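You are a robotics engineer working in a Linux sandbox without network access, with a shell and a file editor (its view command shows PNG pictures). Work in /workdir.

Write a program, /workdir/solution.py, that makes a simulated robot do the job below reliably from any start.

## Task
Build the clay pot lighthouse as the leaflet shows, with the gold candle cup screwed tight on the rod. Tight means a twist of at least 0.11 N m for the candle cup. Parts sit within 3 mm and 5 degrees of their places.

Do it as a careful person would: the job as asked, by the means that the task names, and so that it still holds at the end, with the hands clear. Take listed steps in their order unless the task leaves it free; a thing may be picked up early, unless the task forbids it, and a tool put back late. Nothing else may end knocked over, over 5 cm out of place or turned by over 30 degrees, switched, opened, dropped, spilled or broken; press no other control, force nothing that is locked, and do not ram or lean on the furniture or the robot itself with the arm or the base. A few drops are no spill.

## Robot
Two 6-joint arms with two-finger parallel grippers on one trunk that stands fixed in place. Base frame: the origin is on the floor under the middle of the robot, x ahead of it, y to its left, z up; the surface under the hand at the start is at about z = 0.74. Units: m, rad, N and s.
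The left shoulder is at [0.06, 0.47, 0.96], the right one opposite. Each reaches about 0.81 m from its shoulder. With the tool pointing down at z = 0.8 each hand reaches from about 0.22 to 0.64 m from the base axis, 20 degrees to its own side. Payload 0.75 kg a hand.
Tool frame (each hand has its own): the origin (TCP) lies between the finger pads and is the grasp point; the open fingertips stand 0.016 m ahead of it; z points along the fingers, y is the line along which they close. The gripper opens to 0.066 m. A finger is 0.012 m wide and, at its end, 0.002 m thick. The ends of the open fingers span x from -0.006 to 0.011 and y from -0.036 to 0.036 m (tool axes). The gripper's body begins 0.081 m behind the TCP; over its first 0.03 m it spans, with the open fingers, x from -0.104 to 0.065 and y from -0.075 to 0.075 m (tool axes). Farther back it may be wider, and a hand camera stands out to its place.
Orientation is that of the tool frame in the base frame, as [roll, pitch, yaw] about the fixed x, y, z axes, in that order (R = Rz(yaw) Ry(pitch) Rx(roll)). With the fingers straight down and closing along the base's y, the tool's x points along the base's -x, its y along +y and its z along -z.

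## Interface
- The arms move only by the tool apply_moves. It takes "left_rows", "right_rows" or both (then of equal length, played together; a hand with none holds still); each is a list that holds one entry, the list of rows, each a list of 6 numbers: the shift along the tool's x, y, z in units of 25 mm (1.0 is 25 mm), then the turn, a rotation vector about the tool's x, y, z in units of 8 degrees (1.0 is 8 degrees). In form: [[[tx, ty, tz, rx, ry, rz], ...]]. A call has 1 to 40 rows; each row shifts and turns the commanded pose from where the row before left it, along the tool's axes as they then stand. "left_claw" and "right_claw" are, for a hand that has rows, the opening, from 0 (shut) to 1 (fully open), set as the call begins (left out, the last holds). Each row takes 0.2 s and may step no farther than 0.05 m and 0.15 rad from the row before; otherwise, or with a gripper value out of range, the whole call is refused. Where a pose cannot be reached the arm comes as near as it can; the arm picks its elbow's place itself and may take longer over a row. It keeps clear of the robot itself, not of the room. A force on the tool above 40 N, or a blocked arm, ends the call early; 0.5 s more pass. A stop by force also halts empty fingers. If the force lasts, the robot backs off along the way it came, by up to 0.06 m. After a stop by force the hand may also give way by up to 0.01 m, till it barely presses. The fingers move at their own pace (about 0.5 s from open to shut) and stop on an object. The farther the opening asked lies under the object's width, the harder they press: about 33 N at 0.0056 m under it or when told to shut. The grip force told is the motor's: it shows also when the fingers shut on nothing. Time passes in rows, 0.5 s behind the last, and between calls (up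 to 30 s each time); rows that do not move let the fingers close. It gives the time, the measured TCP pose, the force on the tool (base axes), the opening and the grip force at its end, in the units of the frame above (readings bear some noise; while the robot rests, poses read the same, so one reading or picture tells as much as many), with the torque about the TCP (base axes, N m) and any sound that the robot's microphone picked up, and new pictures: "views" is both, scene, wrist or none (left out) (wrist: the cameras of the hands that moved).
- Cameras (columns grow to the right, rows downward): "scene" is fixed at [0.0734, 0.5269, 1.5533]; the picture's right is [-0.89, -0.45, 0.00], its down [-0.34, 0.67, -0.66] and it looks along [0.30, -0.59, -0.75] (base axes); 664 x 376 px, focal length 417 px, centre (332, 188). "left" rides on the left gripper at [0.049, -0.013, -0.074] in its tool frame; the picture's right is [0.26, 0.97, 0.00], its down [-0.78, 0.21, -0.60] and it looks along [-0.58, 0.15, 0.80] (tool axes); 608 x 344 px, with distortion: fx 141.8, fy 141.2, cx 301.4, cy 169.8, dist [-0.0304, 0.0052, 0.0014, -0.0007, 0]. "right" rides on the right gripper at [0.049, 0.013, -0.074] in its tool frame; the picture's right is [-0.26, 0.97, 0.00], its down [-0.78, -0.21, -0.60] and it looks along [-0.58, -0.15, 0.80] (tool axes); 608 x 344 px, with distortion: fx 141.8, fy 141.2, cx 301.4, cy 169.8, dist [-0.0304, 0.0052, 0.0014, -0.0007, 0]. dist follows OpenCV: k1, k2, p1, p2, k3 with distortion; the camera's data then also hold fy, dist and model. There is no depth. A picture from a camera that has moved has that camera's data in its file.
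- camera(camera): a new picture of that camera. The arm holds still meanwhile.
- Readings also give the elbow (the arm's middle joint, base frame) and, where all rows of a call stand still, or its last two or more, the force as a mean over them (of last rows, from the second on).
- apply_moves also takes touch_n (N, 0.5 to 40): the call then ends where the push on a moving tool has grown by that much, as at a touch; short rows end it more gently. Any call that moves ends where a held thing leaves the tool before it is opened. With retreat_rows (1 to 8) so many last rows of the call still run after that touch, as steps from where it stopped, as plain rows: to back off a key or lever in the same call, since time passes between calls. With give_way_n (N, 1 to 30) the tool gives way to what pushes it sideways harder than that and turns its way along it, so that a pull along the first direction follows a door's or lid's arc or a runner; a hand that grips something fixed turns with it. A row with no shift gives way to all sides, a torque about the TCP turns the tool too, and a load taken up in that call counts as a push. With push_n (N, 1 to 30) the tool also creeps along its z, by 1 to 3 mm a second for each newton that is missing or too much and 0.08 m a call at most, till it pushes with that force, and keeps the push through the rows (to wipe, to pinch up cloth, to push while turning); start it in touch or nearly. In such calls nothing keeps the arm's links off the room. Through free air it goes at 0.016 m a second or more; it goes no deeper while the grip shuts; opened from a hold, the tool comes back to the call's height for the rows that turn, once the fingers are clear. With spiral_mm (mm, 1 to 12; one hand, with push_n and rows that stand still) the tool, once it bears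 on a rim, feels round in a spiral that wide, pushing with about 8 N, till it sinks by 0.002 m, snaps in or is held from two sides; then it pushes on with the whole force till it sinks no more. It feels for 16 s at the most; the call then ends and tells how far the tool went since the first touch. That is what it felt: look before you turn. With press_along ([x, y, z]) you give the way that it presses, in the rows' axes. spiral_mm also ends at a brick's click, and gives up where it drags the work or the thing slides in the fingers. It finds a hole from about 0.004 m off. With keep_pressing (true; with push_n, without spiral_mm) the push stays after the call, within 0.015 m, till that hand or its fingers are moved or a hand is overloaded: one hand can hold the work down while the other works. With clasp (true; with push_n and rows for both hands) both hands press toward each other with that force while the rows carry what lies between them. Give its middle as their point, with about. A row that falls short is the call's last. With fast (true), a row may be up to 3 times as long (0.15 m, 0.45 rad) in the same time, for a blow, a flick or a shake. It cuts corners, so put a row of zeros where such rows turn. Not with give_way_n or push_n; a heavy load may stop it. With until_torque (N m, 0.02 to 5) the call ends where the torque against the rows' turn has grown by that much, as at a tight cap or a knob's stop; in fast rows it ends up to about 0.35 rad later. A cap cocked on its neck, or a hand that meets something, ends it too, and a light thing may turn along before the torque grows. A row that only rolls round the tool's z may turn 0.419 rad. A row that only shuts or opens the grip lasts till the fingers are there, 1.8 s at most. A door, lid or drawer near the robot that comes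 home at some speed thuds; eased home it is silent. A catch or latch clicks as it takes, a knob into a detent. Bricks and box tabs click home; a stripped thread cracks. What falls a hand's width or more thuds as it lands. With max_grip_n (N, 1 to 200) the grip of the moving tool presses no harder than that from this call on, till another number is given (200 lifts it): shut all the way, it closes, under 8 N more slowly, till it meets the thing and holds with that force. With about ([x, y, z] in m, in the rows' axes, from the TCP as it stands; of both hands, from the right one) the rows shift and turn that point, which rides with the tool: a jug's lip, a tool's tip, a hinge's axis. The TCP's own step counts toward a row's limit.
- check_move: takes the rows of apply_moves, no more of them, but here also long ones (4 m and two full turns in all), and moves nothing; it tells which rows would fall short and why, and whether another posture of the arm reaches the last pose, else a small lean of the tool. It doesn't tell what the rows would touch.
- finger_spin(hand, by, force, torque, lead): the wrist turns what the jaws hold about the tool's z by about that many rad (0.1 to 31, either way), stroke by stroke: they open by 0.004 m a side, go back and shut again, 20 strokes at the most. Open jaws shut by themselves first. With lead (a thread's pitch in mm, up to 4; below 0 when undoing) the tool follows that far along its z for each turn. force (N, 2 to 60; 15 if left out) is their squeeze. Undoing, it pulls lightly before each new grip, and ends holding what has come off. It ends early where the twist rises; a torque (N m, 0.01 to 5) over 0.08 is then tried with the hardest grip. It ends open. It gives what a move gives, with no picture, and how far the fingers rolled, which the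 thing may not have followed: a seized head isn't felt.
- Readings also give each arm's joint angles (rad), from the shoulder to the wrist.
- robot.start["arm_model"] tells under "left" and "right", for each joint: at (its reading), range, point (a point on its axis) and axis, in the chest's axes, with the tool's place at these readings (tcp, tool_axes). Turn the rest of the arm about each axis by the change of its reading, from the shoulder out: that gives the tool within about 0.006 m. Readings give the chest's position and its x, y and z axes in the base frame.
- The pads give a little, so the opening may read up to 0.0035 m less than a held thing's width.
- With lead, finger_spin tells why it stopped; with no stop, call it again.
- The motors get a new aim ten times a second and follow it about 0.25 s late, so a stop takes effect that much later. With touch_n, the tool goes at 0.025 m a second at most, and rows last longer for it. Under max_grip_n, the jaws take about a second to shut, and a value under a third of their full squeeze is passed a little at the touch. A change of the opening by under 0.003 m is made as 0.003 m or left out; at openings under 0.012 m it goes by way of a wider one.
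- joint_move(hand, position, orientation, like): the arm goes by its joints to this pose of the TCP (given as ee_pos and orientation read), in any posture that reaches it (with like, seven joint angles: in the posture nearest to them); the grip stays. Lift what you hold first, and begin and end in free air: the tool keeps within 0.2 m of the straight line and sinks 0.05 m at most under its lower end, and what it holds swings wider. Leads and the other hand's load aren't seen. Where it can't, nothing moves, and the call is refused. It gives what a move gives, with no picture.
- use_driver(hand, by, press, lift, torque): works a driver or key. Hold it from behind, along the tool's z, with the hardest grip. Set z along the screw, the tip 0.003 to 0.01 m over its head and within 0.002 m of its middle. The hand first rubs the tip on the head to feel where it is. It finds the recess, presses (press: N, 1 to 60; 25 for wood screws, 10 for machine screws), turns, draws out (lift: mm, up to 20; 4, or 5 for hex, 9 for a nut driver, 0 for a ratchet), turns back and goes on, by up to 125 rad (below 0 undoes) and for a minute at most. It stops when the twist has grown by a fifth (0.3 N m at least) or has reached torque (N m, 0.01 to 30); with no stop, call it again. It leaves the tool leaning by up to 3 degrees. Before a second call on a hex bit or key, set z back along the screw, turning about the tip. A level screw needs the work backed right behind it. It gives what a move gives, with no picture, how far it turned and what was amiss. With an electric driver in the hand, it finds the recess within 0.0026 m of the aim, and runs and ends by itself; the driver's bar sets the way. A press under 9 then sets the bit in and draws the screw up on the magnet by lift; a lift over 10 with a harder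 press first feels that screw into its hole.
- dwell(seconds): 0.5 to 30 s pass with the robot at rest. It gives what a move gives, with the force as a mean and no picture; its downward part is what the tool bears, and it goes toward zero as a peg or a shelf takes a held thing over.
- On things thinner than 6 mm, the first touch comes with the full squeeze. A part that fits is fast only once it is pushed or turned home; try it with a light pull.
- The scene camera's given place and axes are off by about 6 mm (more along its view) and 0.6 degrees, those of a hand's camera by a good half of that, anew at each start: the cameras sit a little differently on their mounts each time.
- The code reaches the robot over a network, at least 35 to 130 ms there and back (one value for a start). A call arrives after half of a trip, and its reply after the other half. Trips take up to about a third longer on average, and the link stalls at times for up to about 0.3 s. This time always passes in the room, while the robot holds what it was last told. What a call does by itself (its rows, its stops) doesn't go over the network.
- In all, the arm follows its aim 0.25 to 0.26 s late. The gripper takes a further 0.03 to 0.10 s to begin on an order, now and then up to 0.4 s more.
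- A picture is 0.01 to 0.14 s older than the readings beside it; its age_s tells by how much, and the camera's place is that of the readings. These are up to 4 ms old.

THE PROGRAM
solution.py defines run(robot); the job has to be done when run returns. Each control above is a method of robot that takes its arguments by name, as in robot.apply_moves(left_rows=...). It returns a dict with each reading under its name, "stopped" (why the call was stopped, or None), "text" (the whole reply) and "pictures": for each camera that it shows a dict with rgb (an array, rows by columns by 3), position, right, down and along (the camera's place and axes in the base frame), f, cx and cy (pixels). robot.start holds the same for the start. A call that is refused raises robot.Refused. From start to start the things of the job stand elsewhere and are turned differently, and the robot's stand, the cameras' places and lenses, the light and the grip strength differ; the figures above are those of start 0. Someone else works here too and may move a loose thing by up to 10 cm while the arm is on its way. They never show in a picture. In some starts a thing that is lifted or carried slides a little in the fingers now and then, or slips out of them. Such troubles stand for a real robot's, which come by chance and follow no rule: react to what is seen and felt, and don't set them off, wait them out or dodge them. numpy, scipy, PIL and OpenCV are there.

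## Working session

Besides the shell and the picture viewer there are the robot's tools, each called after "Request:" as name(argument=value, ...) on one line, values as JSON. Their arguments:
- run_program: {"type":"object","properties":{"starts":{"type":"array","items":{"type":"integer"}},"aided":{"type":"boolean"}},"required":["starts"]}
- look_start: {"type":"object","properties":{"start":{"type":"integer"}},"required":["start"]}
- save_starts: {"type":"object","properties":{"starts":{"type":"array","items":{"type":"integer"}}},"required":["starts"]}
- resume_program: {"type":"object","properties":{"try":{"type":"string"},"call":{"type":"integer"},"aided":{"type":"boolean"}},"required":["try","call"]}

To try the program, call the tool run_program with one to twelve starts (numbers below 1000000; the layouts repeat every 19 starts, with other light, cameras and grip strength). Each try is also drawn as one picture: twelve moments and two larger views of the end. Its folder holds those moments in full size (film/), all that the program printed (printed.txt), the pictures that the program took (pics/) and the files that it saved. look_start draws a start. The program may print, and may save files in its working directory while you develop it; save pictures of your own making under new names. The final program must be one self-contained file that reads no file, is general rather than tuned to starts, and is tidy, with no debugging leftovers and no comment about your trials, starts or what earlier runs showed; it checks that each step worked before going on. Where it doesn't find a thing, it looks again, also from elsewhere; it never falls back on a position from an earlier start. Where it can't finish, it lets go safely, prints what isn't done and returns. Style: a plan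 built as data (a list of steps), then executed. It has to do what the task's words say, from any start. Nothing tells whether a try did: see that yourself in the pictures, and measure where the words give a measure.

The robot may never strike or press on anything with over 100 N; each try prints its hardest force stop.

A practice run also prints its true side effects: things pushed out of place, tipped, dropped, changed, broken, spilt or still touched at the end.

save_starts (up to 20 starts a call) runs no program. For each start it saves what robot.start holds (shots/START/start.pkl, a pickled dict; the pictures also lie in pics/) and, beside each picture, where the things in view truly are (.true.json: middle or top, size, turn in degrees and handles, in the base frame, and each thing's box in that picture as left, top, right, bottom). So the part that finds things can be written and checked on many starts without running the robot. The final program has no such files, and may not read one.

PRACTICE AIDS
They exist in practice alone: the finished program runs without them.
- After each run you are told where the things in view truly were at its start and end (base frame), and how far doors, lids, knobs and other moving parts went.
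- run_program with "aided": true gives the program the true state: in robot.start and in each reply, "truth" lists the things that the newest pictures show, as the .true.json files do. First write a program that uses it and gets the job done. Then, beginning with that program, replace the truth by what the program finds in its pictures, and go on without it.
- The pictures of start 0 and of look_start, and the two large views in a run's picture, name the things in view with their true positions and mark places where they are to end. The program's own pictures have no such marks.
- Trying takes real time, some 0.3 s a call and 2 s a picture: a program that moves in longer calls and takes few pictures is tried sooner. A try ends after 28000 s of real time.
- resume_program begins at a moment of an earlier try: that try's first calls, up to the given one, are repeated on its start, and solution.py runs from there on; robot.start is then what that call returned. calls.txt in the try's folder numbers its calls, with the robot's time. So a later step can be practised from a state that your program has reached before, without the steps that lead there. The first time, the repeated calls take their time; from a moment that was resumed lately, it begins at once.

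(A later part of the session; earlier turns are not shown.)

```bash
cd /workdir && sed -n 115,250p src/i_build.py
```

```text
                return self.driver.glide(arm, pose.shifted(way), claw=FULL_OPENING)

    def close_in(self, arm, goal, sideways=1 * MM, upways=1.2 * MM):
        self.driver.glide(arm, goal, 0.006)
        self.driver.trim(arm, arm.true_pose()(FINGERTIPS), goal(FINGERTIPS), sideways, upways)

    # Taking up and setting down

    def approach(self, thing, way):
        """Brings the open hand over a thing. Tells whether it still lies as it did when the way was chosen."""
        arm, planned = way.arm, thing.pose
        self.park(self.world.other(arm))
        self.travel(arm, way.tool(pick_stands(thing, planned)[1]), claw=FULL_OPENING)
        seen = thing in self.look([arm])
        if not seen or thing.upset or self.world.on_edge(thing.shape, thing.middle()):
            seen = refind(self.world, self.views[arm.name], thing) or seen
        if not seen:
            self.lose(thing, "is not where it was", upset=False)
        return self.still_suits(thing, way, planned)

    def still_suits(self, thing, way, planned):
        room = Room(self.world, way.arm, skip=[thing])
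        return (length(thing.pose.p - planned.p) < 0.03 and angle(thing.pose.axis, planned.axis) < 12 * DEG
                and np.isfinite(comfort(room, [way.tool(thing.pose)], FULL_OPENING)))

    def pick(self, thing, way):
        """Takes a thing up. Tells whether it did; if not, the thing needs another way."""
        if not self.approach(thing, way):
            return False
        arm, grip, planned = way.arm, GRIPS[thing.name], thing.pose
        for rise in (headroom(thing, planned) + 0.012, 0):
            before = thing.pose
            self.close_in(arm, way.tool(thing.pose).shifted(rise * UP), upways=(3 if rise else 1.2) * MM)
            self.look([arm], None if rise else [thing])
            nudged = not rise and length(thing.pose.p - before.p) > 5 * MM
            if thing.missed or nudged or not self.still_suits(thing, way, planned):
                self.withdraw(arm)
                return False
        self.driver.trim(arm, arm.true_pose()(FINGERTIPS), way.tool(thing.pose)(FINGERTIPS), 1 * MM, 1.5 * MM)
        self.driver.claw(arm, 0, max_grip_n=grip.force)
        if abs(arm.width - grip.width * MM) > 5 * MM:
            raise Halt(f"the fingers missed the {thing.name}")
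        pose, aloft = thing.pose, self.world.on_tower(thing, thing.pose)
        self.world.put(thing, pose, spread(1.5 * MM, 3 * DEG), arm)
        if aloft:
            self.lift_off(thing)
        else:
            self.lift(arm, way.tool(pick_stands(thing, pose)[1]))
        self.check_hold(thing)
        return True

    def lift(self, arm, goal):
        """Raises a load, allowing for its weight where the arm falls short."""
        for _ in range(3):
            self.driver.glide(arm, goal, 0.008)
            if arm.true_pose().p[2] > goal.p[2] - 8 * MM:
                return
            arm.burden += min((arm.command() - arm.q - arm.lag(arm.q, -np.ones(6)))[1], 0)

    def lift_off(self, thing):
        """Draws a held thing up off the tower in short steps, righting it on the way."""
        arm = thing.holder
        grip = arm.true_pose()(FINGERTIPS)
        for _ in range(12):
            if thing.where()(thing.shape.hull)[:, 2].min() > self.world.top() + 0.02:
                return
            tool, turn = arm.true_pose(), rotvec(swing(thing.where().axis, UP))
            R = rot(turn * min(1, 8 * DEG / max(length(turn), 1e-6))) @ tool.R
            self.driver.glide(arm, Pose(np.r_[grip[:2], tool(FINGERTIPS)[2] + 0.02] - R @ FINGERTIPS, R), 0.004)

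    def check_hold(self, thing, arms=(), things=None):
        """Looks at a held thing and halts if it has left the fingers."""
        self.look([thing.holder, *arms], things)
        if has_slipped(thing):
            raise Halt(f"the {thing.name} slipped out of the fingers")

    def carrying(self, thing, foot, azimuth):
        """The pose of the tool at which its load stands upright on that point."""
        return Way(0, thing.holder, grasp_in_hand(thing), azimuth).tool(upright(foot))

    def placing(self, thing, stands):
        way = Planner(self.world, thing).place(thing.holder, grasp_in_hand(thing), stands)
        if not np.isfinite(way.score):
            raise Halt(f"the {thing.name} cannot be set down as it is held")
        return way.azimuth

    def lower(self, thing, foot, azimuth):
        """Lowers a held thing straight down till it stands on a point, or goes no farther."""
        arm = thing.holder
        for _ in range(8):
            height = thing.point(0)[2]
            goal = max(height - 0.03, foot[2] + 0.01) if height > foot[2] + 0.016 else foot[2]
            self.driver.glide(arm, self.carrying(thing, np.r_[foot[:2], goal], azimuth), 0.004 if goal > foot[2] else 0.002)
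            if goal == foot[2] or thing.point(0)[2] > height - 1 * MM:
                break
        self.driver.dip(arm, lambda: thing.point(0), foot[2] + 0.5 * MM, foot[2] + 4 * MM)

    def release(self, thing):
        arm, pose = thing.holder, thing.where()
        arm.burden = 0.0
        self.driver.relax(arm)
        self.driver.claw(arm, arm.width + RELEASE)
        self.world.put(thing, pose, spread(2 * MM, 2 * DEG))

    def set_down(self, thing, spot):
        arm = thing.holder
        stands = pick_stands(thing, upright(spot))
        azimuth = self.placing(thing, stands)
        self.travel(arm, self.carrying(thing, stands[1].p, azimuth))
        self.check_hold(thing)
        room = Room(self.world, arm)
        if room.gaps(arm.solve(self.carrying(thing, spot, azimuth)), arm.width)[0] < 3 * MM:
            raise Halt("something is in the way")
        self.driver.glide(arm, self.carrying(thing, spot + 0.014 * UP, azimuth), 0.008)
        self.check_hold(thing)
        self.lower(thing, spot - 1 * MM * UP, azimuth)
        self.release(thing)
        self.world.lay(thing, upright(spot), 2.5 * MM)
        thing.upset = False
        self.withdraw(arm)
        if thing not in self.look([arm]):
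            self.lose(thing, "does not stand where it was set down")

    def put_aside(self, thing, stands=None, shunned=()):
        """Moves a thing to a free spot on the board."""
        planner = Planner(self.world, thing)
        picks = [Way(2, thing.holder, grasp_in_hand(thing))] if thing.holder else planner.picks(thing.pose)
        _, pick, spot = planner.relay(picks, stands, shunned)
        if pick is None:
            _, pick, spot = planner.relay(picks, shunned=shunned)
        if pick is None and thing.holder:
            raise Halt(f"the {thing.name} finds no place")
        if pick is None:
            self.lose(thing, "cannot be reached", upset=False)
        if thing.holder or self.pick(thing, pick):
            self.set_down(thing, spot)
```

```bash
cd /workdir && cat src/f_move.py src/g_room.py
```

```text
# ---------------------------------------------------------------- moving

STILL = np.zeros(6)


class Driver:
    """Sends the arms along paths, making up for the friction in their joints."""

    def __init__(self, robot):
        self.robot = robot
        self.arms = [Arm(name, robot.start) for name in ("left", "right")]

    def call(self, control, **arguments):
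        try:
            reply = getattr(self.robot, control)(**arguments)
        except self.robot.Refused as refusal:
            raise Halt(f"the robot refuses: {refusal}") from refusal
        for arm in self.arms:
            arm.take(reply)
        return reply

    def play(self, arm, commands, claw=None, **options):
        """Plays joint commands as rows. Halts if they don't run to their end."""
        if claw is not None:
            options[arm.name + "_claw"] = float(np.clip(claw / FULL_OPENING, 0, 1))
        rows, at = [], arm.aim
        for pose in map(arm.forward, commands):
            step = at.inverse() @ pose
            n = int(max(length(step.p) / 0.048, length(rotvec(step.R)) / 0.145)) + 1
            for k in range(n):
                step = at.inverse() @ at.nudged(at.to(pose) / (n - k))
                shift, turn = np.round(step.p, 4), np.round(rotvec(step.R), 4)
                at = at @ Pose(shift, rot(turn))
                rows.append(([float(v) for v in (*(shift / 0.025), *(turn / (8 * DEG)))], at))
        for first in range(0, len(rows), 40):
            part = rows[first:first + 40]
            reply = self.call("apply_moves", **{arm.name + "_rows": [[row for row, _ in part]]}, **options)
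            trouble = reply["stopped"] or next((key for key in reply if "out of reach" in key), None)
            if trouble:
                arm.aim, arm.adrift = arm.forward(arm.q), True
                raise Halt(trouble)
            arm.aim = part[-1][1]

    def anchor(self, arm, command=None):
        """Sets an arm's command outright, as rows only shift it; by default to one that leaves it relaxed."""
        aim = arm.forward(arm.q + arm.lag(arm.q, STILL) if command is None else command)
        with contextlib.suppress(Halt):
            self.call("joint_move", hand=arm.name, position=aim.p.tolist(), like=arm.joints,
                      orientation=Rotation.from_matrix(aim.R).as_euler("xyz").tolist())
            arm.aim, arm.adrift = aim, False

    def follow(self, arm, path, **options):
        """Leads the joints through a list of readings, each command ahead by the joint's lag."""
        commands, before = [], arm.q
        lead = arm.command() - arm.q
        for q in path:
            going = abs(q - before) > 0.4e-3
            lead = np.where(going, arm.lag(q, np.sign(q - before)), lead)
            if not commands:
                commands.append(before + lead)
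            before = np.where(going, q, before)
            commands.append(q + lead)
        self.play(arm, commands, **options)

    def glide(self, arm, goal, step=0.01, **options):
        """Takes the tool to a pose on the straight way."""
        start = arm.true_pose()
        twist = start.to(goal)
        n = int(max(length(twist[:3]) / step, length(twist[3:]) / (5 * step))) + 1
        path = [arm.solve(start.nudged(twist * (k + 1) / n)) for k in range(n)]
        if any(q is None for q in path):
            raise Halt("a pose is out of reach")
        self.follow(arm, path, **options)

    def sweep(self, arm, corners, speed, **options):
        """Goes through a list of readings on straight ways in joint space, easing to a stop."""
        path = [corners[0]] + [q for a, b in zip(corners, corners[1:]) for q in joint_line(a, b, speed)]
        ease = [path[-2] + share * (path[-1] - path[-2]) for share in (0.6, 0.88, 1)]
        self.follow(arm, path[1:-1] + ease, **options)
        self.anchor(arm, arm.command())
        way = corners[-1] - corners[-2]
        if abs(way[1]) > 0.03 and not arm.burden:
            arm.slack += 0.3 * np.clip((arm.command() - arm.q - arm.lag(arm.q, np.sign(way)))[1], -0.01, 0.01)

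    def trim(self, arm, point, goal, sideways, upways):
        """Brings a point that rides with the hand to a goal: its height by the shoulder, the rest by
        the wrist. As the joints stick and slip, each try is content with a little less."""
        local, start = arm.true_pose().inverse()(point), arm.q
        for tries in range(8):
            point = arm.true_pose()(local)
            error = goal - point
            joints = [3, 4, 1] if abs(error[2]) > upways else [3, 4]
            if len(joints) == 2 and length(error[:2]) < sideways + tries * 0.06 * MM:
                return
            step = np.zeros(6)
            step[joints] = np.linalg.solve(arm.point_jacobian(point)[:len(joints), joints], error[:len(joints)])
            command = arm.q + step + arm.lag(arm.q, np.sign(step) * [0, 0.8, 0, 1, 1, 0])
            command[[0, 2, 5]] = start[[0, 2, 5]]
            if step[1] * (arm.command() + step - command)[1] > 0:
                command[1] = arm.command()[1] + step[1]
            self.play(arm, [command])

    def dip(self, arm, point, height, free):
        """Lowers the hand by its shoulder alone till a point is under a height. Tells whether it got there.
        While the point is above the free height it can meet nothing, so what holds it back there is friction."""
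        rate = -arm.point_jacobian(point())[2, 1]
        usual = lag = arm.lag(arm.q, np.ones(6))[1]
        command = arm.command()
        command[1] = max(command[1], arm.q[1] + lag)
        while point()[2] > height:
            lead = command[1] - arm.q[1]
            if point()[2] > free:
                lag = np.clip(lead, lag, usual + 0.025)
            if (lead - lag) * rate > 7 * MM:
                return False
            step = np.clip(point()[2] - height + 1 * MM, 2 * MM, 4 * MM) / rate
            start, command = command, command + np.eye(6)[1] * step
            self.play(arm, np.linspace(start, command, 3))
        return True

    def relax(self, arm):
        """Sets the commands to the middle of the joints' friction, so that nothing creeps or presses."""
        self.play(arm, [arm.q + arm.lag(arm.q, STILL)])

    def roll(self, arm, to):
        """Turns the wrist alone, to an angle that grows clockwise."""
        start = arm.command()
        end = np.r_[start[:5], arm.sign * to]
        self.play(arm, np.linspace(start, end, int(abs(end[5] - start[5]) / 0.14) + 2)[1:])

    def claw(self, arm, width, **options):
        self.play(arm, [arm.command()] * 5, claw=width, **options)

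    def pictures(self, arms):
        """New pictures of these hands' cameras, taken at rest."""
        still = {arm.name + "_rows": [[[0.0] * 6]] for arm in arms}
        return self.call("apply_moves", views="wrist", **still)["pictures"]


# ---------------------------------------------------------------- keeping clear

# Balls (x, y, z, radius) that fill a finger, y counted from its pad, and the hand.
FINGER_BALLS = np.array([(-1, 1, 15, 1.5), (7.5, 1, 15, 1.5), (-4, 3, 2, 3), (8, 5, 2, 5), (-9, 6, -14, 5),
                         (10, 9, -14, 8), (-14, 11, -32, 9), (10, 14, -32, 14), (-13, 18, -56, 16),
                         (16, 18, -56, 18)]) * MM
HAND_BALLS = np.array([(x, y, -98, 19) for x in (-14, 14) for y in (-58, -29, 0, 29, 58)]
                      + [(49, 0, -76, 24), (45, 0, -104, 24), (-50, 0, -106, 26), (-80, 0, -106, 28),
                         (0, 0, -128, 38), (0, 0, -164, 36), (0, 0, -200, 42)]) * MM


class Post:
    """An obstacle in the shape of a cylinder."""

    def __init__(self, pose, radius, height):
        self.pose, self.radius, self.height = pose, radius, height

    def distance(self, points):
        local = (points - self.pose.p) @ self.pose.R
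        out = np.hypot(local[..., 0], local[..., 1]) - self.radius
        up = abs(local[..., 2] - self.height / 2) - self.height / 2
        return np.hypot(np.maximum(out, 0), np.maximum(up, 0)) + np.minimum(np.maximum(out, up), 0)


class Block:
    """An obstacle bounded by planes, each a point and an outward normal in the block's frame."""

    def __init__(self, pose, faces):
        points, normals = np.array(faces, float).transpose(1, 0, 2)
        self.normals = unit(normals) @ pose.R.T
        self.offsets = (pose(points) * self.normals).sum(1)

    def distance(self, points):
        return (points @ self.normals.T - self.offsets).max(-1)


def posts_of(thing):
    pose, shape = thing.where(), thing.shape
    return [Post(pose @ upright([0, 0, low]), radius, high - low) for radius, low, high in shape.posts]


class Room:
    """The obstacles that one arm has to keep clear of, with the other arm at the given readings."""

    def __init__(self, world, arm, postures=None, skip=()):
        self.arm, other = arm, world.other(arm)
        board, origin = world.board or upright([0.45, 0, BOARD_TOP]), upright([0, 0, 0])
        (a, b), sides = BOARD_HALF, [((0, 0.21, 0), (0, 1, 0)), ((0, -0.21, 0), (0, -1, 0))]
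        self.floor = [Block(origin, [((0, 0, TABLE_TOP), UP)]),
                      Block(board, [((0, 0, 0), UP), ((a, b, 0), (0, 1, 0)), ((-a, -b, 0), (-1, 0, 0)),
                                    ((-a, -b, 0), (0, -1, 0))])]
        self.solids = [Block(origin, [((0.2, 0, 0.835), UP), ((0.2, 0, 0.835), (1, 0, 0))]),
                       Block(board, [((0.075, 0, 0), (-0.265, 0, 0.193)), ((0, 0, 0.27), UP)] + sides)]
        for thing in world.known():
            if not thing.holder and thing not in skip:
                self.solids += posts_of(thing)
        self.load = [thing for thing in world.held(arm) if thing not in skip]
        self.rivals = [balls_of(other, q, FULL_OPENING, world.held(other))
                       for q in ([other.q] if postures is None else postures)]

    def gaps(self, q, width=FULL_OPENING):
        """The least distances of the arm, with its load, from anything that stands about and from the floor."""
        centres, radii = balls_of(self.arm, q, width, self.load)
        about, floor = ([(solid.distance(centres) - radii).min() for solid in group] for group in (self.solids, self.floor))
        about += [(cdist(centres, others) - radii[:, None] - sizes).min() - 5 * MM for others, sizes in self.rivals]
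        return min(about), min(floor)

    def gap(self, q):
        return min(self.gaps(q, self.arm.width if self.load else FULL_OPENING))

    def route(self, goal, margin=0.025):
        """Readings by which the arm gets to the goal through free air, or None."""
        arm = self.arm
        nodes = [arm.q, goal]
        for end in (arm.q, goal):
            pose = arm.true_pose(end)
            back = -heading(arm.bearing(pose.p))
            nodes += [arm.solve(pose.shifted(rise * UP + draw * back))
                      for rise, draw in ((0.04, 0), (0.09, 0.02), (0.15, 0.05), (0.02, 0.06), (0.08, 0.1))]
        for pan in np.linspace(arm.sign * arm.q[0], arm.sign * goal[0], 3):
            nodes += [arm.solve(Pose(arm.shoulder * [1, 1, 0] + far * heading(pan) + z * UP, tool_axes(pan, 15 * DEG)))
                      for far in (0.28, 0.38, 0.48) for z in (0.93, 1.02, 1.12)]
        nodes = [q for q in nodes if q is not None]
        slack = [self.gap(q) for q in nodes[:2]]
        nodes = np.array(nodes[:2] + [q for q in nodes[2:] if self.gap(q) > min(margin, min(slack) + 5 * MM)])
        ends = [arm.true_pose(q).p for q in nodes[:2]]

        def free(a, b):
            for q in joint_line(nodes[a], nodes[b], 0.05):
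                p = arm.true_pose(q).p
                if self.gap(q) < min(margin, *(g + 0.15 * length(p - e) - 2 * MM for g, e in zip(slack, ends))):
                    return False
            return True

        cost, checked = cdist(nodes * JOINT_PACE, nodes * JOINT_PACE) + 0.1, set()
        while True:
            total, before = dijkstra(cost, indices=1, return_predecessors=True)
            if not np.isfinite(total[0]):
                return None
            way = [0]
            while way[-1] != 1:
                way.append(before[way[-1]])
            for a, b in zip(way, way[1:]):
                if (a, b) not in checked and not free(a, b):
                    cost[a, b] = cost[b, a] = 0
                    break
                checked.add((a, b))
            else:
                return nodes[way]


def balls_of(arm, q, width, load):
    """Centres and radii of balls that fill the arm and what it holds."""
    tool = arm.true_pose(q)
    elbow, wrist, _ = arm.chain(q)
    finger = FINGER_BALLS + [0, width / 2, 0, 0]
    balls = np.vstack([finger, finger * [1, -1, 1, 1], HAND_BALLS]
                      + [np.c_[thing.pose(thing.shape.hull), np.zeros(len(thing.shape.hull))] for thing in load])
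    links = elbow + np.linspace(0, 0.85, 6)[:, None] * (wrist - elbow)
    return np.vstack([tool(balls[:, :3]), links]), np.r_[balls[:, 3], np.full(len(links), 0.045)]
```

```bash
cd /workdir && cat src/d_view.py src/e_map.py
```

```text
# ---------------------------------------------------------------- pictures

USUAL_SWELL = np.array([-0.28, 0, 0])


def camera_pose(picture):
    u, _, v = np.linalg.svd(np.array([picture["right"], picture["down"], picture["along"]], float).T)
    return Pose(np.array(picture["position"], float), u @ v)


def filled(mask):
    """A mask with its holes filled, such as the glare within a rim."""
    rims = cv2.findContours(mask.astype(np.uint8), cv2.RETR_EXTERNAL, cv2.CHAIN_APPROX_SIMPLE)[0]
    return cv2.drawContours(np.zeros(mask.shape, np.uint8), rims, -1, 1, cv2.FILLED) > 0


class View:
    """A picture with its lens, its camera's pose and a mask of what the hands cover."""

    def __init__(self, picture, pose=None):
        self.pose = camera_pose(picture) if pose is None else pose
        self.raw = np.asarray(picture["rgb"], np.float32)
        self.image = cv2.GaussianBlur(255 * (self.raw / 255) ** 1.7, (0, 0), 0.6)
        self.focal = np.array([picture["f"], picture.get("fy", picture["f"])], float)
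        self.centre = np.array([picture["cx"], picture["cy"]], float)
        self.dist = np.array(picture.get("dist", np.zeros(5)), float)
        self.mask = np.zeros(self.raw.shape[:2], np.uint8)
        colour = cv2.GaussianBlur(self.raw, (0, 0), 0.7) + 10
        self.level = colour[..., 1] - 10
        self.redness, self.blueness = np.log(colour[..., 0] / colour[..., 1]), np.log(colour[..., 2] / colour[..., 1])

    def painted(self, paint):
        """Masks of the pixels of one colour, from a lenient reading of it to a strict one."""
        red, blue, level = self.redness, self.blueness, self.level
        grey = (red > -0.17) & (red < 0.25) & (blue < 0.14)
        return {"red": lambda: [(red > t) & (blue > -0.45) for t in (0.3, 0.55)],
                "blue": lambda: [blue > t for t in (0.06, 0.18)],
                "yellow": lambda: [(blue < -t) & (red < 0.5) for t in (0.24, 0.34, 0.48, 0.75)]
                + [filled((blue < -t) & (red > -0.05)) for t in (0.13, 0.2)],
                "white": lambda: [grey & (level > 130) & (blue > -t) for t in (0.24, 0.17, 0.12, 0.08, 0.04)],
                "dark": lambda: [grey & (blue > -0.25) & (level < t) for t in (190, 150, 115)],
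                "green": lambda: [(red < -0.17) & (blue < 0.02)]}[paint]()

    def silhouette(self, points):
        """The mask of the convex body with these corners."""
        mask = np.zeros_like(self.mask)
        if self.depth(points).min() > 0.01:
            cv2.fillConvexPoly(mask, cv2.convexHull(np.round(self.project(points) * 8).astype(np.int32)), 1, shift=3)
        return mask

    def depth(self, points):
        return (points - self.pose.p) @ self.pose.axis

    def project(self, points):
        local = (points - self.pose.p) @ self.pose.R
        xy = local[..., :2] / np.maximum(local[..., 2:], 1e-4)
        xy /= np.maximum(np.linalg.norm(xy, axis=-1, keepdims=True) / 4, 1)
        x, y = xy[..., 0], xy[..., 1]
        k1, k2, p1, p2, k3 = self.dist
        rr = x * x + y * y
        gain = 1 + rr * (k1 + rr * (k2 + rr * k3))
        return np.stack([x * gain + 2 * p1 * x * y + p2 * (rr + 2 * x * x),
                         y * gain + 2 * p2 * x * y + p1 * (rr + 2 * y * y)], -1) * self.focal + self.centre

    def rays(self, pixels):
        lens = np.array([[self.focal[0], 0, self.centre[0]], [0, self.focal[1], self.centre[1]], [0, 0, 1]])
        xy = cv2.undistortPoints(np.asarray(pixels, float).reshape(-1, 1, 2), lens, self.dist)[:, 0]
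        return unit(np.c_[xy, np.ones(len(xy))]) @ self.pose.R.T

    def pixel_size(self, point):
        """Metres that a pixel spans at a point."""
        return max(self.depth(point), 0.5 * length(point - self.pose.p)) / self.focal[0]

    def cover(self, corners, margin=2):
        """Masks the convex body with these corners."""
        pairs = np.array(list(itertools.combinations(corners, 2)))
        points = (pairs[:, :1] + np.linspace(0, 1, 9)[:, None] * (pairs[:, 1:] - pairs[:, :1])).reshape(-1, 3)
        points = points[self.depth(points) > 4 * MM]
        if len(points) > 2:
            hull = cv2.convexHull(np.round(self.project(points)).astype(np.int32))
            cv2.fillConvexPoly(self.mask, hull, 1)
            cv2.polylines(self.mask, [hull], True, 1, 2 * margin + 1)

    def clear(self, pixels):
        rows, cols = self.mask.shape
        x, y = pixels[..., 0], pixels[..., 1]
        inside = (x > 2) & (x < cols - 3) & (y > 2) & (y < rows - 3)
        return inside & (self.mask[np.clip(y + 0.5, 0, rows - 1).astype(int),
                                   np.clip(x + 0.5, 0, cols - 1).astype(int)] == 0)

    def sample(self, pixels, image=None):
        grid = pixels.reshape(len(pixels), -1, 2).astype(np.float32)
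        values = cv2.remap(self.image if image is None else image, grid, None, cv2.INTER_LINEAR,
                           borderMode=cv2.BORDER_REPLICATE)
        return values.reshape(*pixels.shape[:-1], -1)

    def edge_frames(self, points, tangents):
        """Pixels and normals of edge points, and how far a shift of each moves it along its normal."""
        steps = np.concatenate([tangents[None], np.tile(np.eye(3)[:, None], (1, len(points), 1))]) * 1e-5
        pixels = self.project(points)
        moved = (self.project(points + steps) - pixels) / 1e-5
        normals = unit(moved[0])[:, ::-1] * [-1, 1]
        return pixels, normals, (moved[1:] * normals).sum(2).T

    def edges_near(self, pixels, normals, reach):
        """Offsets and contrasts of the edges that cross each normal within reach pixels."""
        s = np.arange(-reach - 1, reach + 1.01, 0.5)
        along = normals[:, ::-1] * [1, -1]
        grid = (pixels[:, None, None] + s[:, None, None] * normals[:, None, None]
                + np.array([-1.3, 0, 1.3])[:, None] * along[:, None, None])
        colour = self.sample(grid).mean(2)
        change = colour[:, 2:] - colour[:, :-2]
        g = np.linalg.norm(change - 0.5 * change.mean(2, keepdims=True), axis=2)
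        before, mid, after = g[:, :-2], g[:, 1:-1], g[:, 2:]
        offsets = s[2:-2] + 0.25 * (before - after) / np.minimum(before - 2 * mid + after, -1e-6)
        peak = (mid >= before) & (mid > after)
        return np.where(peak, offsets, 0), np.where(peak, mid, 0)


def align(rows, offsets, contrast, weight, info, pull, widths):
    """Fits linear rows to the edges found, under a Gaussian prior, narrowing the tolerance.
    Gives the step, and each row's matched offset and share."""
    x = np.zeros(rows.shape[1])
    strength = contrast ** 2 / (contrast ** 2 + 6.0 ** 2) * np.sqrt(contrast / (contrast.max(1, keepdims=True) + 1e-6))
    for width in widths:
        odds = strength * np.exp(-0.5 * ((offsets - (rows @ x)[:, None]) / width) ** 2)
        total = odds.sum(1) + 1e-9
        target = (odds * offsets).sum(1) / total
        share = total / (total + 0.12)
        w = weight * share / max(width, 0.5) ** 2
        x = np.linalg.solve(rows.T @ (rows * w[:, None]) + info, rows.T @ (w * target) + pull)
    return x, target, share


@dataclass
class Sighting:
    """What one picture tells about the pose of one thing; support is the share of its rim that
    met an edge, detail how closely all its lines did."""
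    pose: Pose
    info: np.ndarray
    pull: np.ndarray
    support: float
    detail: float


def visible_outline(view, shape, pose, blockers, spacing=2.0):
    middle = pose([0, 0, shape.height / 2])
    points, tangents, side = shape.outline(pose, view.pose.p, spacing * view.pixel_size(middle))
    keep = view.clear(view.project(points)) & (view.depth(points) > 0.02)
    for other, other_pose in blockers:
        if keep.any():
            keep[keep] = ~other.hides(other_pose, points[keep], view.pose.p)
    return points[keep], tangents[keep], side[keep]


def fit_outline(view, shape, start, prior, cov, blockers, reaches=(5, 3, 2, 2)):
    """Lays a shape's outline on the picture's edges. The last three unknowns take up
    the blur's swelling and a common shift of the edges."""
    pose, extra = start, USUAL_SWELL
    info = np.zeros((9, 9))
    info[:6, :6], info[6:, 6:] = np.linalg.inv(cov), np.diag([0.15 ** -2, 0.1 ** -2, 0.1 ** -2])
    for reach in reaches:
        points, tangents, side = visible_outline(view, shape, pose, blockers)
        if np.count_nonzero(side) < 10:
            return None
        pixels, normals, gain = view.edge_frames(points, tangents)
        offsets, contrast = view.edges_near(pixels, normals, reach)
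        rows = np.c_[gain, np.cross(points - pose.p, gain), side, normals]
        offsets = offsets - (rows[:, 6:] @ extra)[:, None]
        weight = np.where(side == 0, 0.4, 1.0)
        widths = np.geomspace(reach / 2, max(reach / 5, 0.5), 4)
        x, target, share = align(rows, offsets, contrast, weight, info,
                                 info @ np.r_[pose.to(prior), USUAL_SWELL - extra], widths)
        pose, extra = pose.nudged(x), extra + x[6:]
    error = target - rows @ x
    w = weight * share / 0.5 ** 2
    H, g = rows.T @ (rows * w[:, None]), rows.T @ (w * error)
    H[6:, 6:] += info[6:, 6:]
    g[6:] += info[6:, 6:] @ (USUAL_SWELL - extra)
    drop = H[:6, 6:] @ np.linalg.inv(H[6:, 6:])
    met = (share > 0.6) & (abs(error) < 0.8)
    return Sighting(pose, H[:6, :6] - drop @ H[6:, :6], g[:6] - drop @ g[6:], met[side != 0].mean(),
                    np.mean(share * np.exp(-2 * error ** 2)))


def best_shift(view, shape, pose, cov, blockers):
    """Slides the outline over the picture, as far as the pose is in doubt, to where it meets most edges."""
    points, tangents, side = visible_outline(view, shape, pose, blockers, 3.0)
    if np.count_nonzero(side) < 8:
        return pose
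    middle = points.mean(0)
    axes = np.array(across(unit(middle - view.pose.p)))
    lateral = axes @ carry_over(middle - pose.p)[:3]
    spread = lateral @ cov @ lateral.T
    size = view.pixel_size(middle)
    span = min(3 * np.sqrt(np.linalg.eigvalsh(spread)[1]), 24 * size)
    if span < 2.5 * size:
        return pose
    ticks = np.linspace(-span, span, 2 * int(span / size / 1.5) + 3)
    grid = np.stack(np.meshgrid(ticks, ticks), -1).reshape(-1, 2)
    _, normals, _ = view.edge_frames(points, tangents)
    pixels = view.project(points + (grid @ axes)[:, None])
    along = normals[:, ::-1] * [1, -1]
    cross, parallel = (np.linalg.norm(view.sample(pixels + 1.5 * d) - view.sample(pixels - 1.5 * d), axis=2)
                       for d in (normals, along))
    score = np.where(view.clear(pixels), (cross - parallel) / (cross + parallel + 20), 0.15)
    score = np.average(score, axis=1, weights=np.where(side == 0, 0.4, 1.0))
    doubt = ((grid @ np.linalg.inv(spread)) * grid).sum(1)
    return pose.shifted(grid[np.argmax(score - 0.008 * doubt)] @ axes)


def calibrate_mount(arm, pictures):
    """Finds the camera's true place on the hand from the edges of the open fingers."""
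    share = [(i, (k + 0.5) / n) for i, n in enumerate((24, 4, 16)) for k in range(n)]
    one = np.array([FINGER_EDGES[i, 0] + t * (FINGER_EDGES[i, 1] - FINGER_EDGES[i, 0]) for i, t in share])
    ways = unit(np.array([FINGER_EDGES[i, 1] - FINGER_EDGES[i, 0] for i, _ in share]))
    mirror = np.array([1, -1, 1])
    one = one + [0, arm.width / 2, 0]
    points, tangents = np.vstack([one, one * mirror]), np.vstack([ways, ways * mirror])
    core = np.array([3 * MM, arm.width / 2 + 4 * MM, -10 * MM])
    cores = np.repeat([core, core * mirror], len(one), 0)
    weight = np.tile([3.0 if i == 1 else 1.0 for i, _ in share], 2)
    given = arm.mount
    views = [View(picture, given) for picture in pictures]
    for view in views:
        view.image = cv2.GaussianBlur(view.raw, (0, 0), 0.6)
    pixels, normals, _ = views[0].edge_frames(points, tangents)
    normals = normals * np.sign(((pixels - views[0].project(cores)) * normals).sum(1))[:, None]
    shifts = np.stack(np.meshgrid(*[np.arange(-12, 12.1, 1.2) * MM] * 3), -1).reshape(-1, 3)
    pixels = views[0].project(points - shifts[:, None])
    score = 0
    for view in views:
        light = np.log(cv2.GaussianBlur(view.image.max(2), (0, 0), 1.0) + 20)
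        step = view.sample(pixels + 1.5 * normals, light) - view.sample(pixels - 1.5 * normals, light)
        score = score + np.minimum(step[..., 0], 0.6) @ weight
    mount = given.shifted(shifts[np.argmax(score)])
    info = np.diag(np.repeat([0.004, 0.004], 3) ** -2.0)
    for reach in (4, 3, 2, 2):
        found = []
        for view in views:
            view.pose = mount
            pixels, normals, gain = view.edge_frames(points, tangents)
            found.append((-np.c_[gain, np.cross(points - mount.p, gain)], *view.edges_near(pixels, normals, reach)))
        rows, offsets, contrast = (np.vstack(column) for column in zip(*found))
        x, _, _ = align(rows, offsets, contrast, 2.0, info, info @ mount.to(given), np.geomspace(reach / 2, 0.5, 4))
        mount = mount.nudged(x)
    arm.mount = mount


# ---------------------------------------------------------------- what is where

TABLE_TOP, BOARD_TOP = 0.740, 0.749
BOARD_HALF = np.array([0.28, 0.26])
LEAFLET_FOOT, LEAFLET_HALF, LEAFLET_TOP = 0.078, 0.21, np.array([0.271, 0, 0.265])
VIEW_SIGMA = np.array([0.4 * MM] * 3 + [0.1 * DEG] * 3)
# How far the flaws of an arm drift while its joints turn by one radian.
DRIFT_SIGMA = np.r_[0, 0, 0, np.full(3, 0.002), np.full(3, 0.7 * MM), np.zeros(10)]


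def spread(shift, turn):
    return np.diag(np.r_[np.broadcast_to(shift, 3), np.broadcast_to(turn, 3)] ** 2.0)


def weaken(info, pull, error):
    """What is left of a measurement that may be off by any share of that error."""
    bearing = info @ error
    gain = bearing / (1 + error @ bearing)
    return info - np.outer(gain, bearing), pull - gain * (error @ pull)


@dataclass(eq=False)
class Thing:
    name: str
    slot: slice
    pose: Pose = None
    holder: Arm = None
    seat: float = None
    upset: bool = False
    missed: int = 0

    @property
    def built(self):
        return self.seat is not None

    @property
    def shape(self):
        return SHAPES[self.name]

    def where(self):
        return self.holder.true_pose() @ self.pose if self.holder else self.pose

    def point(self, height):
        return self.where()([0, 0, height])

    def middle(self):
        return self.point(self.shape.height / 2)


class World:
    """A Kalman filter over the flaws of both arms and the poses of all parts.
    A held part's pose is kept in the frame of the hand that holds it."""

    def __init__(self, arms):
        self.arms = arms
        self.board = None
        n = len(FLAW_SIGMA)
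        self.slots = {arm.name: slice(i * n, (i + 1) * n) for i, arm in enumerate(arms)}
        self.postures = {arm.name: arm.q for arm in arms}
        self.things = {name: Thing(name, slice(2 * n + 6 * i, 2 * n + 6 * i + 6)) for i, name in enumerate(SHAPES)}
        self.base = self.things["base"]
        self.size = 2 * n + 6 * len(SHAPES) + 6
        self.eye = slice(self.size - 6, self.size)
        self.cov = np.diag(np.r_[FLAW_SIGMA, FLAW_SIGMA, np.ones(self.size - 2 * n)] ** 2)
        for arm in arms:
            rows = np.zeros((3, self.size))
            typical = Pose(arm.shoulder + [0.33, 0.3 * arm.sign, -0.12], tool_axes(0, 0))
            rows[:, self.slots[arm.name]] = arm.flaw_jacobian(arm.inverse(typical))[:3]
            self.measure(rows, np.zeros(3), np.full(3, 7 * MM))

    def known(self):
        return [thing for thing in self.things.values() if thing.pose is not None]

    def tower(self):
        return [self.base] + [thing for thing in self.things.values() if thing.built]

    def top(self):
        return max(thing.point(thing.shape.height)[2] for thing in self.tower())

    def on_tower(self, thing, pose):
        """Whether a thing at that pose lies on the base or hangs on what stands there."""
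        body = pose(thing.shape.body)
        return (thing is not self.base and self.base.pose is not None and body[:, 2].min() > BOARD_TOP + 0.011
                and distances(body.mean(0), self.base.where().p) < 0.06)

    def forget(self, thing):
        for part in self.tower() if thing is self.base else [thing]:
            part.pose = part.holder = None
        thing.seat = None

    def held(self, arm):
        return [thing for thing in self.known() if thing.holder is arm]

    def other(self, arm):
        return self.arms[arm is self.arms[0]]

    def reset(self, slot, cov):
        self.cov[slot, :] = self.cov[:, slot] = 0
        self.cov[slot, slot] = cov

    def put(self, thing, pose, cov, holder=None):
        thing.pose = holder.true_pose().inverse() @ pose if holder else pose
        thing.holder, thing.seat, thing.missed = holder, None, 0
        self.reset(thing.slot, cov)

    def loosen(self, things, shift, turn=0.0):
        """Allows for the things having moved together, turning about the first."""
        rows = np.zeros((self.size, 6))
        for thing in things:
            rows[thing.slot] = carry_over(thing.pose.p - things[0].pose.p)
        self.cov += rows @ spread(shift, turn) @ rows.T

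    def unsettle(self, thing, turn):
        """Allows for a held thing having swung about the line along which the fingers close."""
        self.loosen([thing], 0.1 * MM, 0.2 * DEG)
        twist = carry_over(thing.pose.p - FINGERTIPS + 2 * MM * UP)[:, 4] * turn
        self.cov[thing.slot, thing.slot] += np.outer(twist, twist)

    def update(self, rows, info, pull, view=None):
        cross = self.cov @ rows.T
        blend = np.linalg.inv(np.eye(len(info)) + info @ rows @ cross)
        x = cross @ blend @ pull
        self.cov -= cross @ blend @ info @ cross.T
        self.cov = (self.cov + self.cov.T) / 2
        before = view.arm.true_pose() @ view.arm.mount if view else None
        for arm in self.arms:
            arm.flaws = arm.flaws + x[self.slots[arm.name]]
        for thing in self.known():
            thing.pose = thing.pose.nudged(x[thing.slot])
        if view:
            view.pose = view.pose.nudged(x[self.eye]).nudged(before.to(view.arm.true_pose() @ view.arm.mount))

    def measure(self, rows, error, sigma):
        self.update(rows, np.diag(sigma ** -2.0), error / sigma ** 2)

    def rest(self, thing, height):
        """Tells the filter that a thing stands level at that height."""
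        rows = np.zeros((3, self.size))
        rows[:, thing.slot] = np.eye(6)[2:5]
        error = np.r_[height - thing.pose.p[2], rotvec(swing(thing.pose.axis, UP))[:2]]
        self.measure(rows, error, np.array([0.3 * MM, 0.1 * DEG, 0.1 * DEG]))

    def tie(self, thing, height, play=1 * MM):
        """Tells the filter that a thing sits on the base's axis at that height, within its play."""
        thing.seat = height
        rows = np.zeros((5, self.size))
        rows[:, thing.slot] = np.eye(6)[:5]
        rows[:, self.base.slot] = -carry_over(height * UP)[:5]
        error = np.r_[self.base.point(height) - thing.pose.p, rotvec(swing(thing.pose.axis, self.base.pose.axis))[:2]]
        self.measure(rows, error, np.array([play, play, 0.6 * MM, 0.5 * DEG, 0.5 * DEG]))

    def ground(self, p):
        """The height of the surface under a point, how far it lies outside the board, and which way is out."""
        local = self.board.inverse()(p)[:2]
        i = np.argmax(abs(local) - BOARD_HALF)
        beyond = abs(local[i]) - BOARD_HALF[i]
        return BOARD_TOP if beyond < 0 else TABLE_TOP, beyond, self.board.R[:, i] * np.sign(local[i])

    def on_edge(self, shape, p):
        return -0.015 < self.ground(p)[1] < shape.radius + 0.02

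    def lay(self, thing, pose, doubt):
        """Enters a thing as lying about there. The base takes along what is built on it."""
        self.put(thing, pose, spread(doubt, 8 * DEG))
        if self.on_tower(thing, pose):
            return
        height, edge = self.ground(thing.middle())[0], self.on_edge(thing.shape, thing.middle())
        if not edge and angle(pose.axis, UP) < (8 if thing.upset else 20) * DEG:
            self.rest(thing, height)
        else:
            rows = np.zeros((1, self.size))
            rows[0, thing.slot][2] = 1
            error = (TABLE_TOP + 2 * MM if edge else height) - pose(thing.shape.body)[:, 2].min()
            self.measure(rows, np.array([error]), np.array([4 * MM]))
        for part in self.tower()[1:] if thing is self.base else []:
            part.pose = upright(thing.point(part.seat))
            self.reset(part.slot, spread(0.1, 8 * DEG))
            self.tie(part, part.seat)

    def open_view(self, picture, arm):
        view = View(picture, arm.true_pose() @ arm.mount)
        view.arm = arm
        view.flaw_rows = {hand.name: hand.flaw_jacobian() for hand in self.arms}
        self.reset(self.eye, np.diag(VIEW_SIGMA ** 2))
        for hand in self.arms:
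            slot, turned = self.slots[hand.name], length((hand.q - self.postures[hand.name])[:5])
            self.cov[slot, slot] += np.diag(DRIFT_SIGMA ** 2 * turned)
            self.postures[hand.name] = hand.q
            tool = hand.true_pose()
            for hull in hand.finger_hulls():
                view.cover(tool(hull), 2 if hand is arm else 3)
            if hand is not arm:
                for hull in hand.body_hulls():
                    view.cover(hull)
        return view

    def relative_rows(self, view, thing):
        """How the state moves a thing against the view's camera."""
        rows = np.zeros((6, self.size))
        at = thing.where().p
        rows[:, thing.slot] = np.kron(np.eye(2), thing.holder.true_pose().R) if thing.holder else np.eye(6)
        if thing.holder is view.arm:
            return rows
        rows[:, self.eye] = -carry_over(at - view.pose.p)
        for arm, sign in ((thing.holder, 1), (view.arm, -1)):
            if arm:
                rows[:, self.slots[arm.name]] = sign * carry_over(at - arm.true_pose().p) @ view.flaw_rows[arm.name]
        return rows

    def seen_pose(self, view, thing):
        if thing.holder is view.arm:
            return view.pose @ view.arm.mount.inverse() @ thing.pose
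        return thing.where()

    def blockers(self, view, thing):
        way = unit(thing.middle() - view.pose.p)
        near = []
        for other in self.known():
            if other is not thing:
                room = sum(np.hypot(t.shape.radius, t.shape.height / 2) for t in (thing, other))
                if length(np.cross(other.middle() - view.pose.p, way)) < room:
                    near.append((other.shape, self.seen_pose(view, other)))
        return near

    def in_view(self, view, thing):
        """The share of a thing's rim that should show in a view."""
        way = thing.middle() - view.pose.p
        if angle(way, view.pose.axis) > 62 * DEG or length(way) > 0.3 + 7 * thing.shape.radius:
            return 0
        pose = self.seen_pose(view, thing)
        whole = thing.shape.outline(pose, view.pose.p, 4 * view.pixel_size(thing.middle()))[2]
        shown = visible_outline(view, thing.shape, pose, self.blockers(view, thing), 4)[2]
        return np.count_nonzero(shown) / max(np.count_nonzero(whole), 1)

    def sight(self, view, thing, doubt=spread(0.4 * MM, 0.3 * DEG)):
        """Looks for a thing where it is expected. Gives the sighting, if enough of it shows."""
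        pose = self.seen_pose(view, thing)
        rows = self.relative_rows(view, thing)
        cov = rows @ self.cov @ rows.T + doubt
        blockers = self.blockers(view, thing)
        start = best_shift(view, thing.shape, pose, cov, blockers)
        return fit_outline(view, thing.shape, start, pose, 2 * cov, blockers)

    def accept(self, view, thing, sighting):
        """Takes a sighting into the filter, unless it is poor or at odds with the rest."""
        if sighting is None or sighting.support < 0.6:
            return False
        rows = self.relative_rows(view, thing)
        expected = self.seen_pose(view, thing)
        found = Pose(sighting.pose.p, swing(expected.axis, sighting.pose.axis) @ expected.R)
        pull = sighting.pull + sighting.info @ expected.to(found)
        cov = rows @ self.cov @ rows.T
        info, away = sighting.info, thing.middle() - view.pose.p
        # Edges are seen a little off, the same way each time. That falsifies a part's tilt, most of all when it
        # is seen along its axis, and its distance, which shows only in its size.
        for turn in across(expected.axis):
            pivot = np.linalg.solve(info[:3, :3] + np.eye(3) / (10 * MM) ** 2, -info[:3, 3:] @ turn)
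            info, pull = weaken(info, pull, np.r_[pivot, turn] * (1.2 + 4 * (unit(away) @ expected.axis) ** 6) * DEG)
        for side in across(unit(away)):
            info, pull = weaken(info, pull, np.r_[side, 0, 0, 0] * 0.1 * view.pixel_size(thing.middle()))
        for doubt, limit in ((0.006, 25), (0.06, 15))[:1 if thing.holder else 2]:
            info, pull = weaken(info, pull, np.r_[away, 0, 0, 0] * doubt)
            step = np.linalg.solve(np.linalg.inv(cov) + info, pull)
            if step @ np.linalg.solve(cov, step) < limit:
                self.update(rows, info, pull, view)
                thing.missed = 0
                return True
        return False
```

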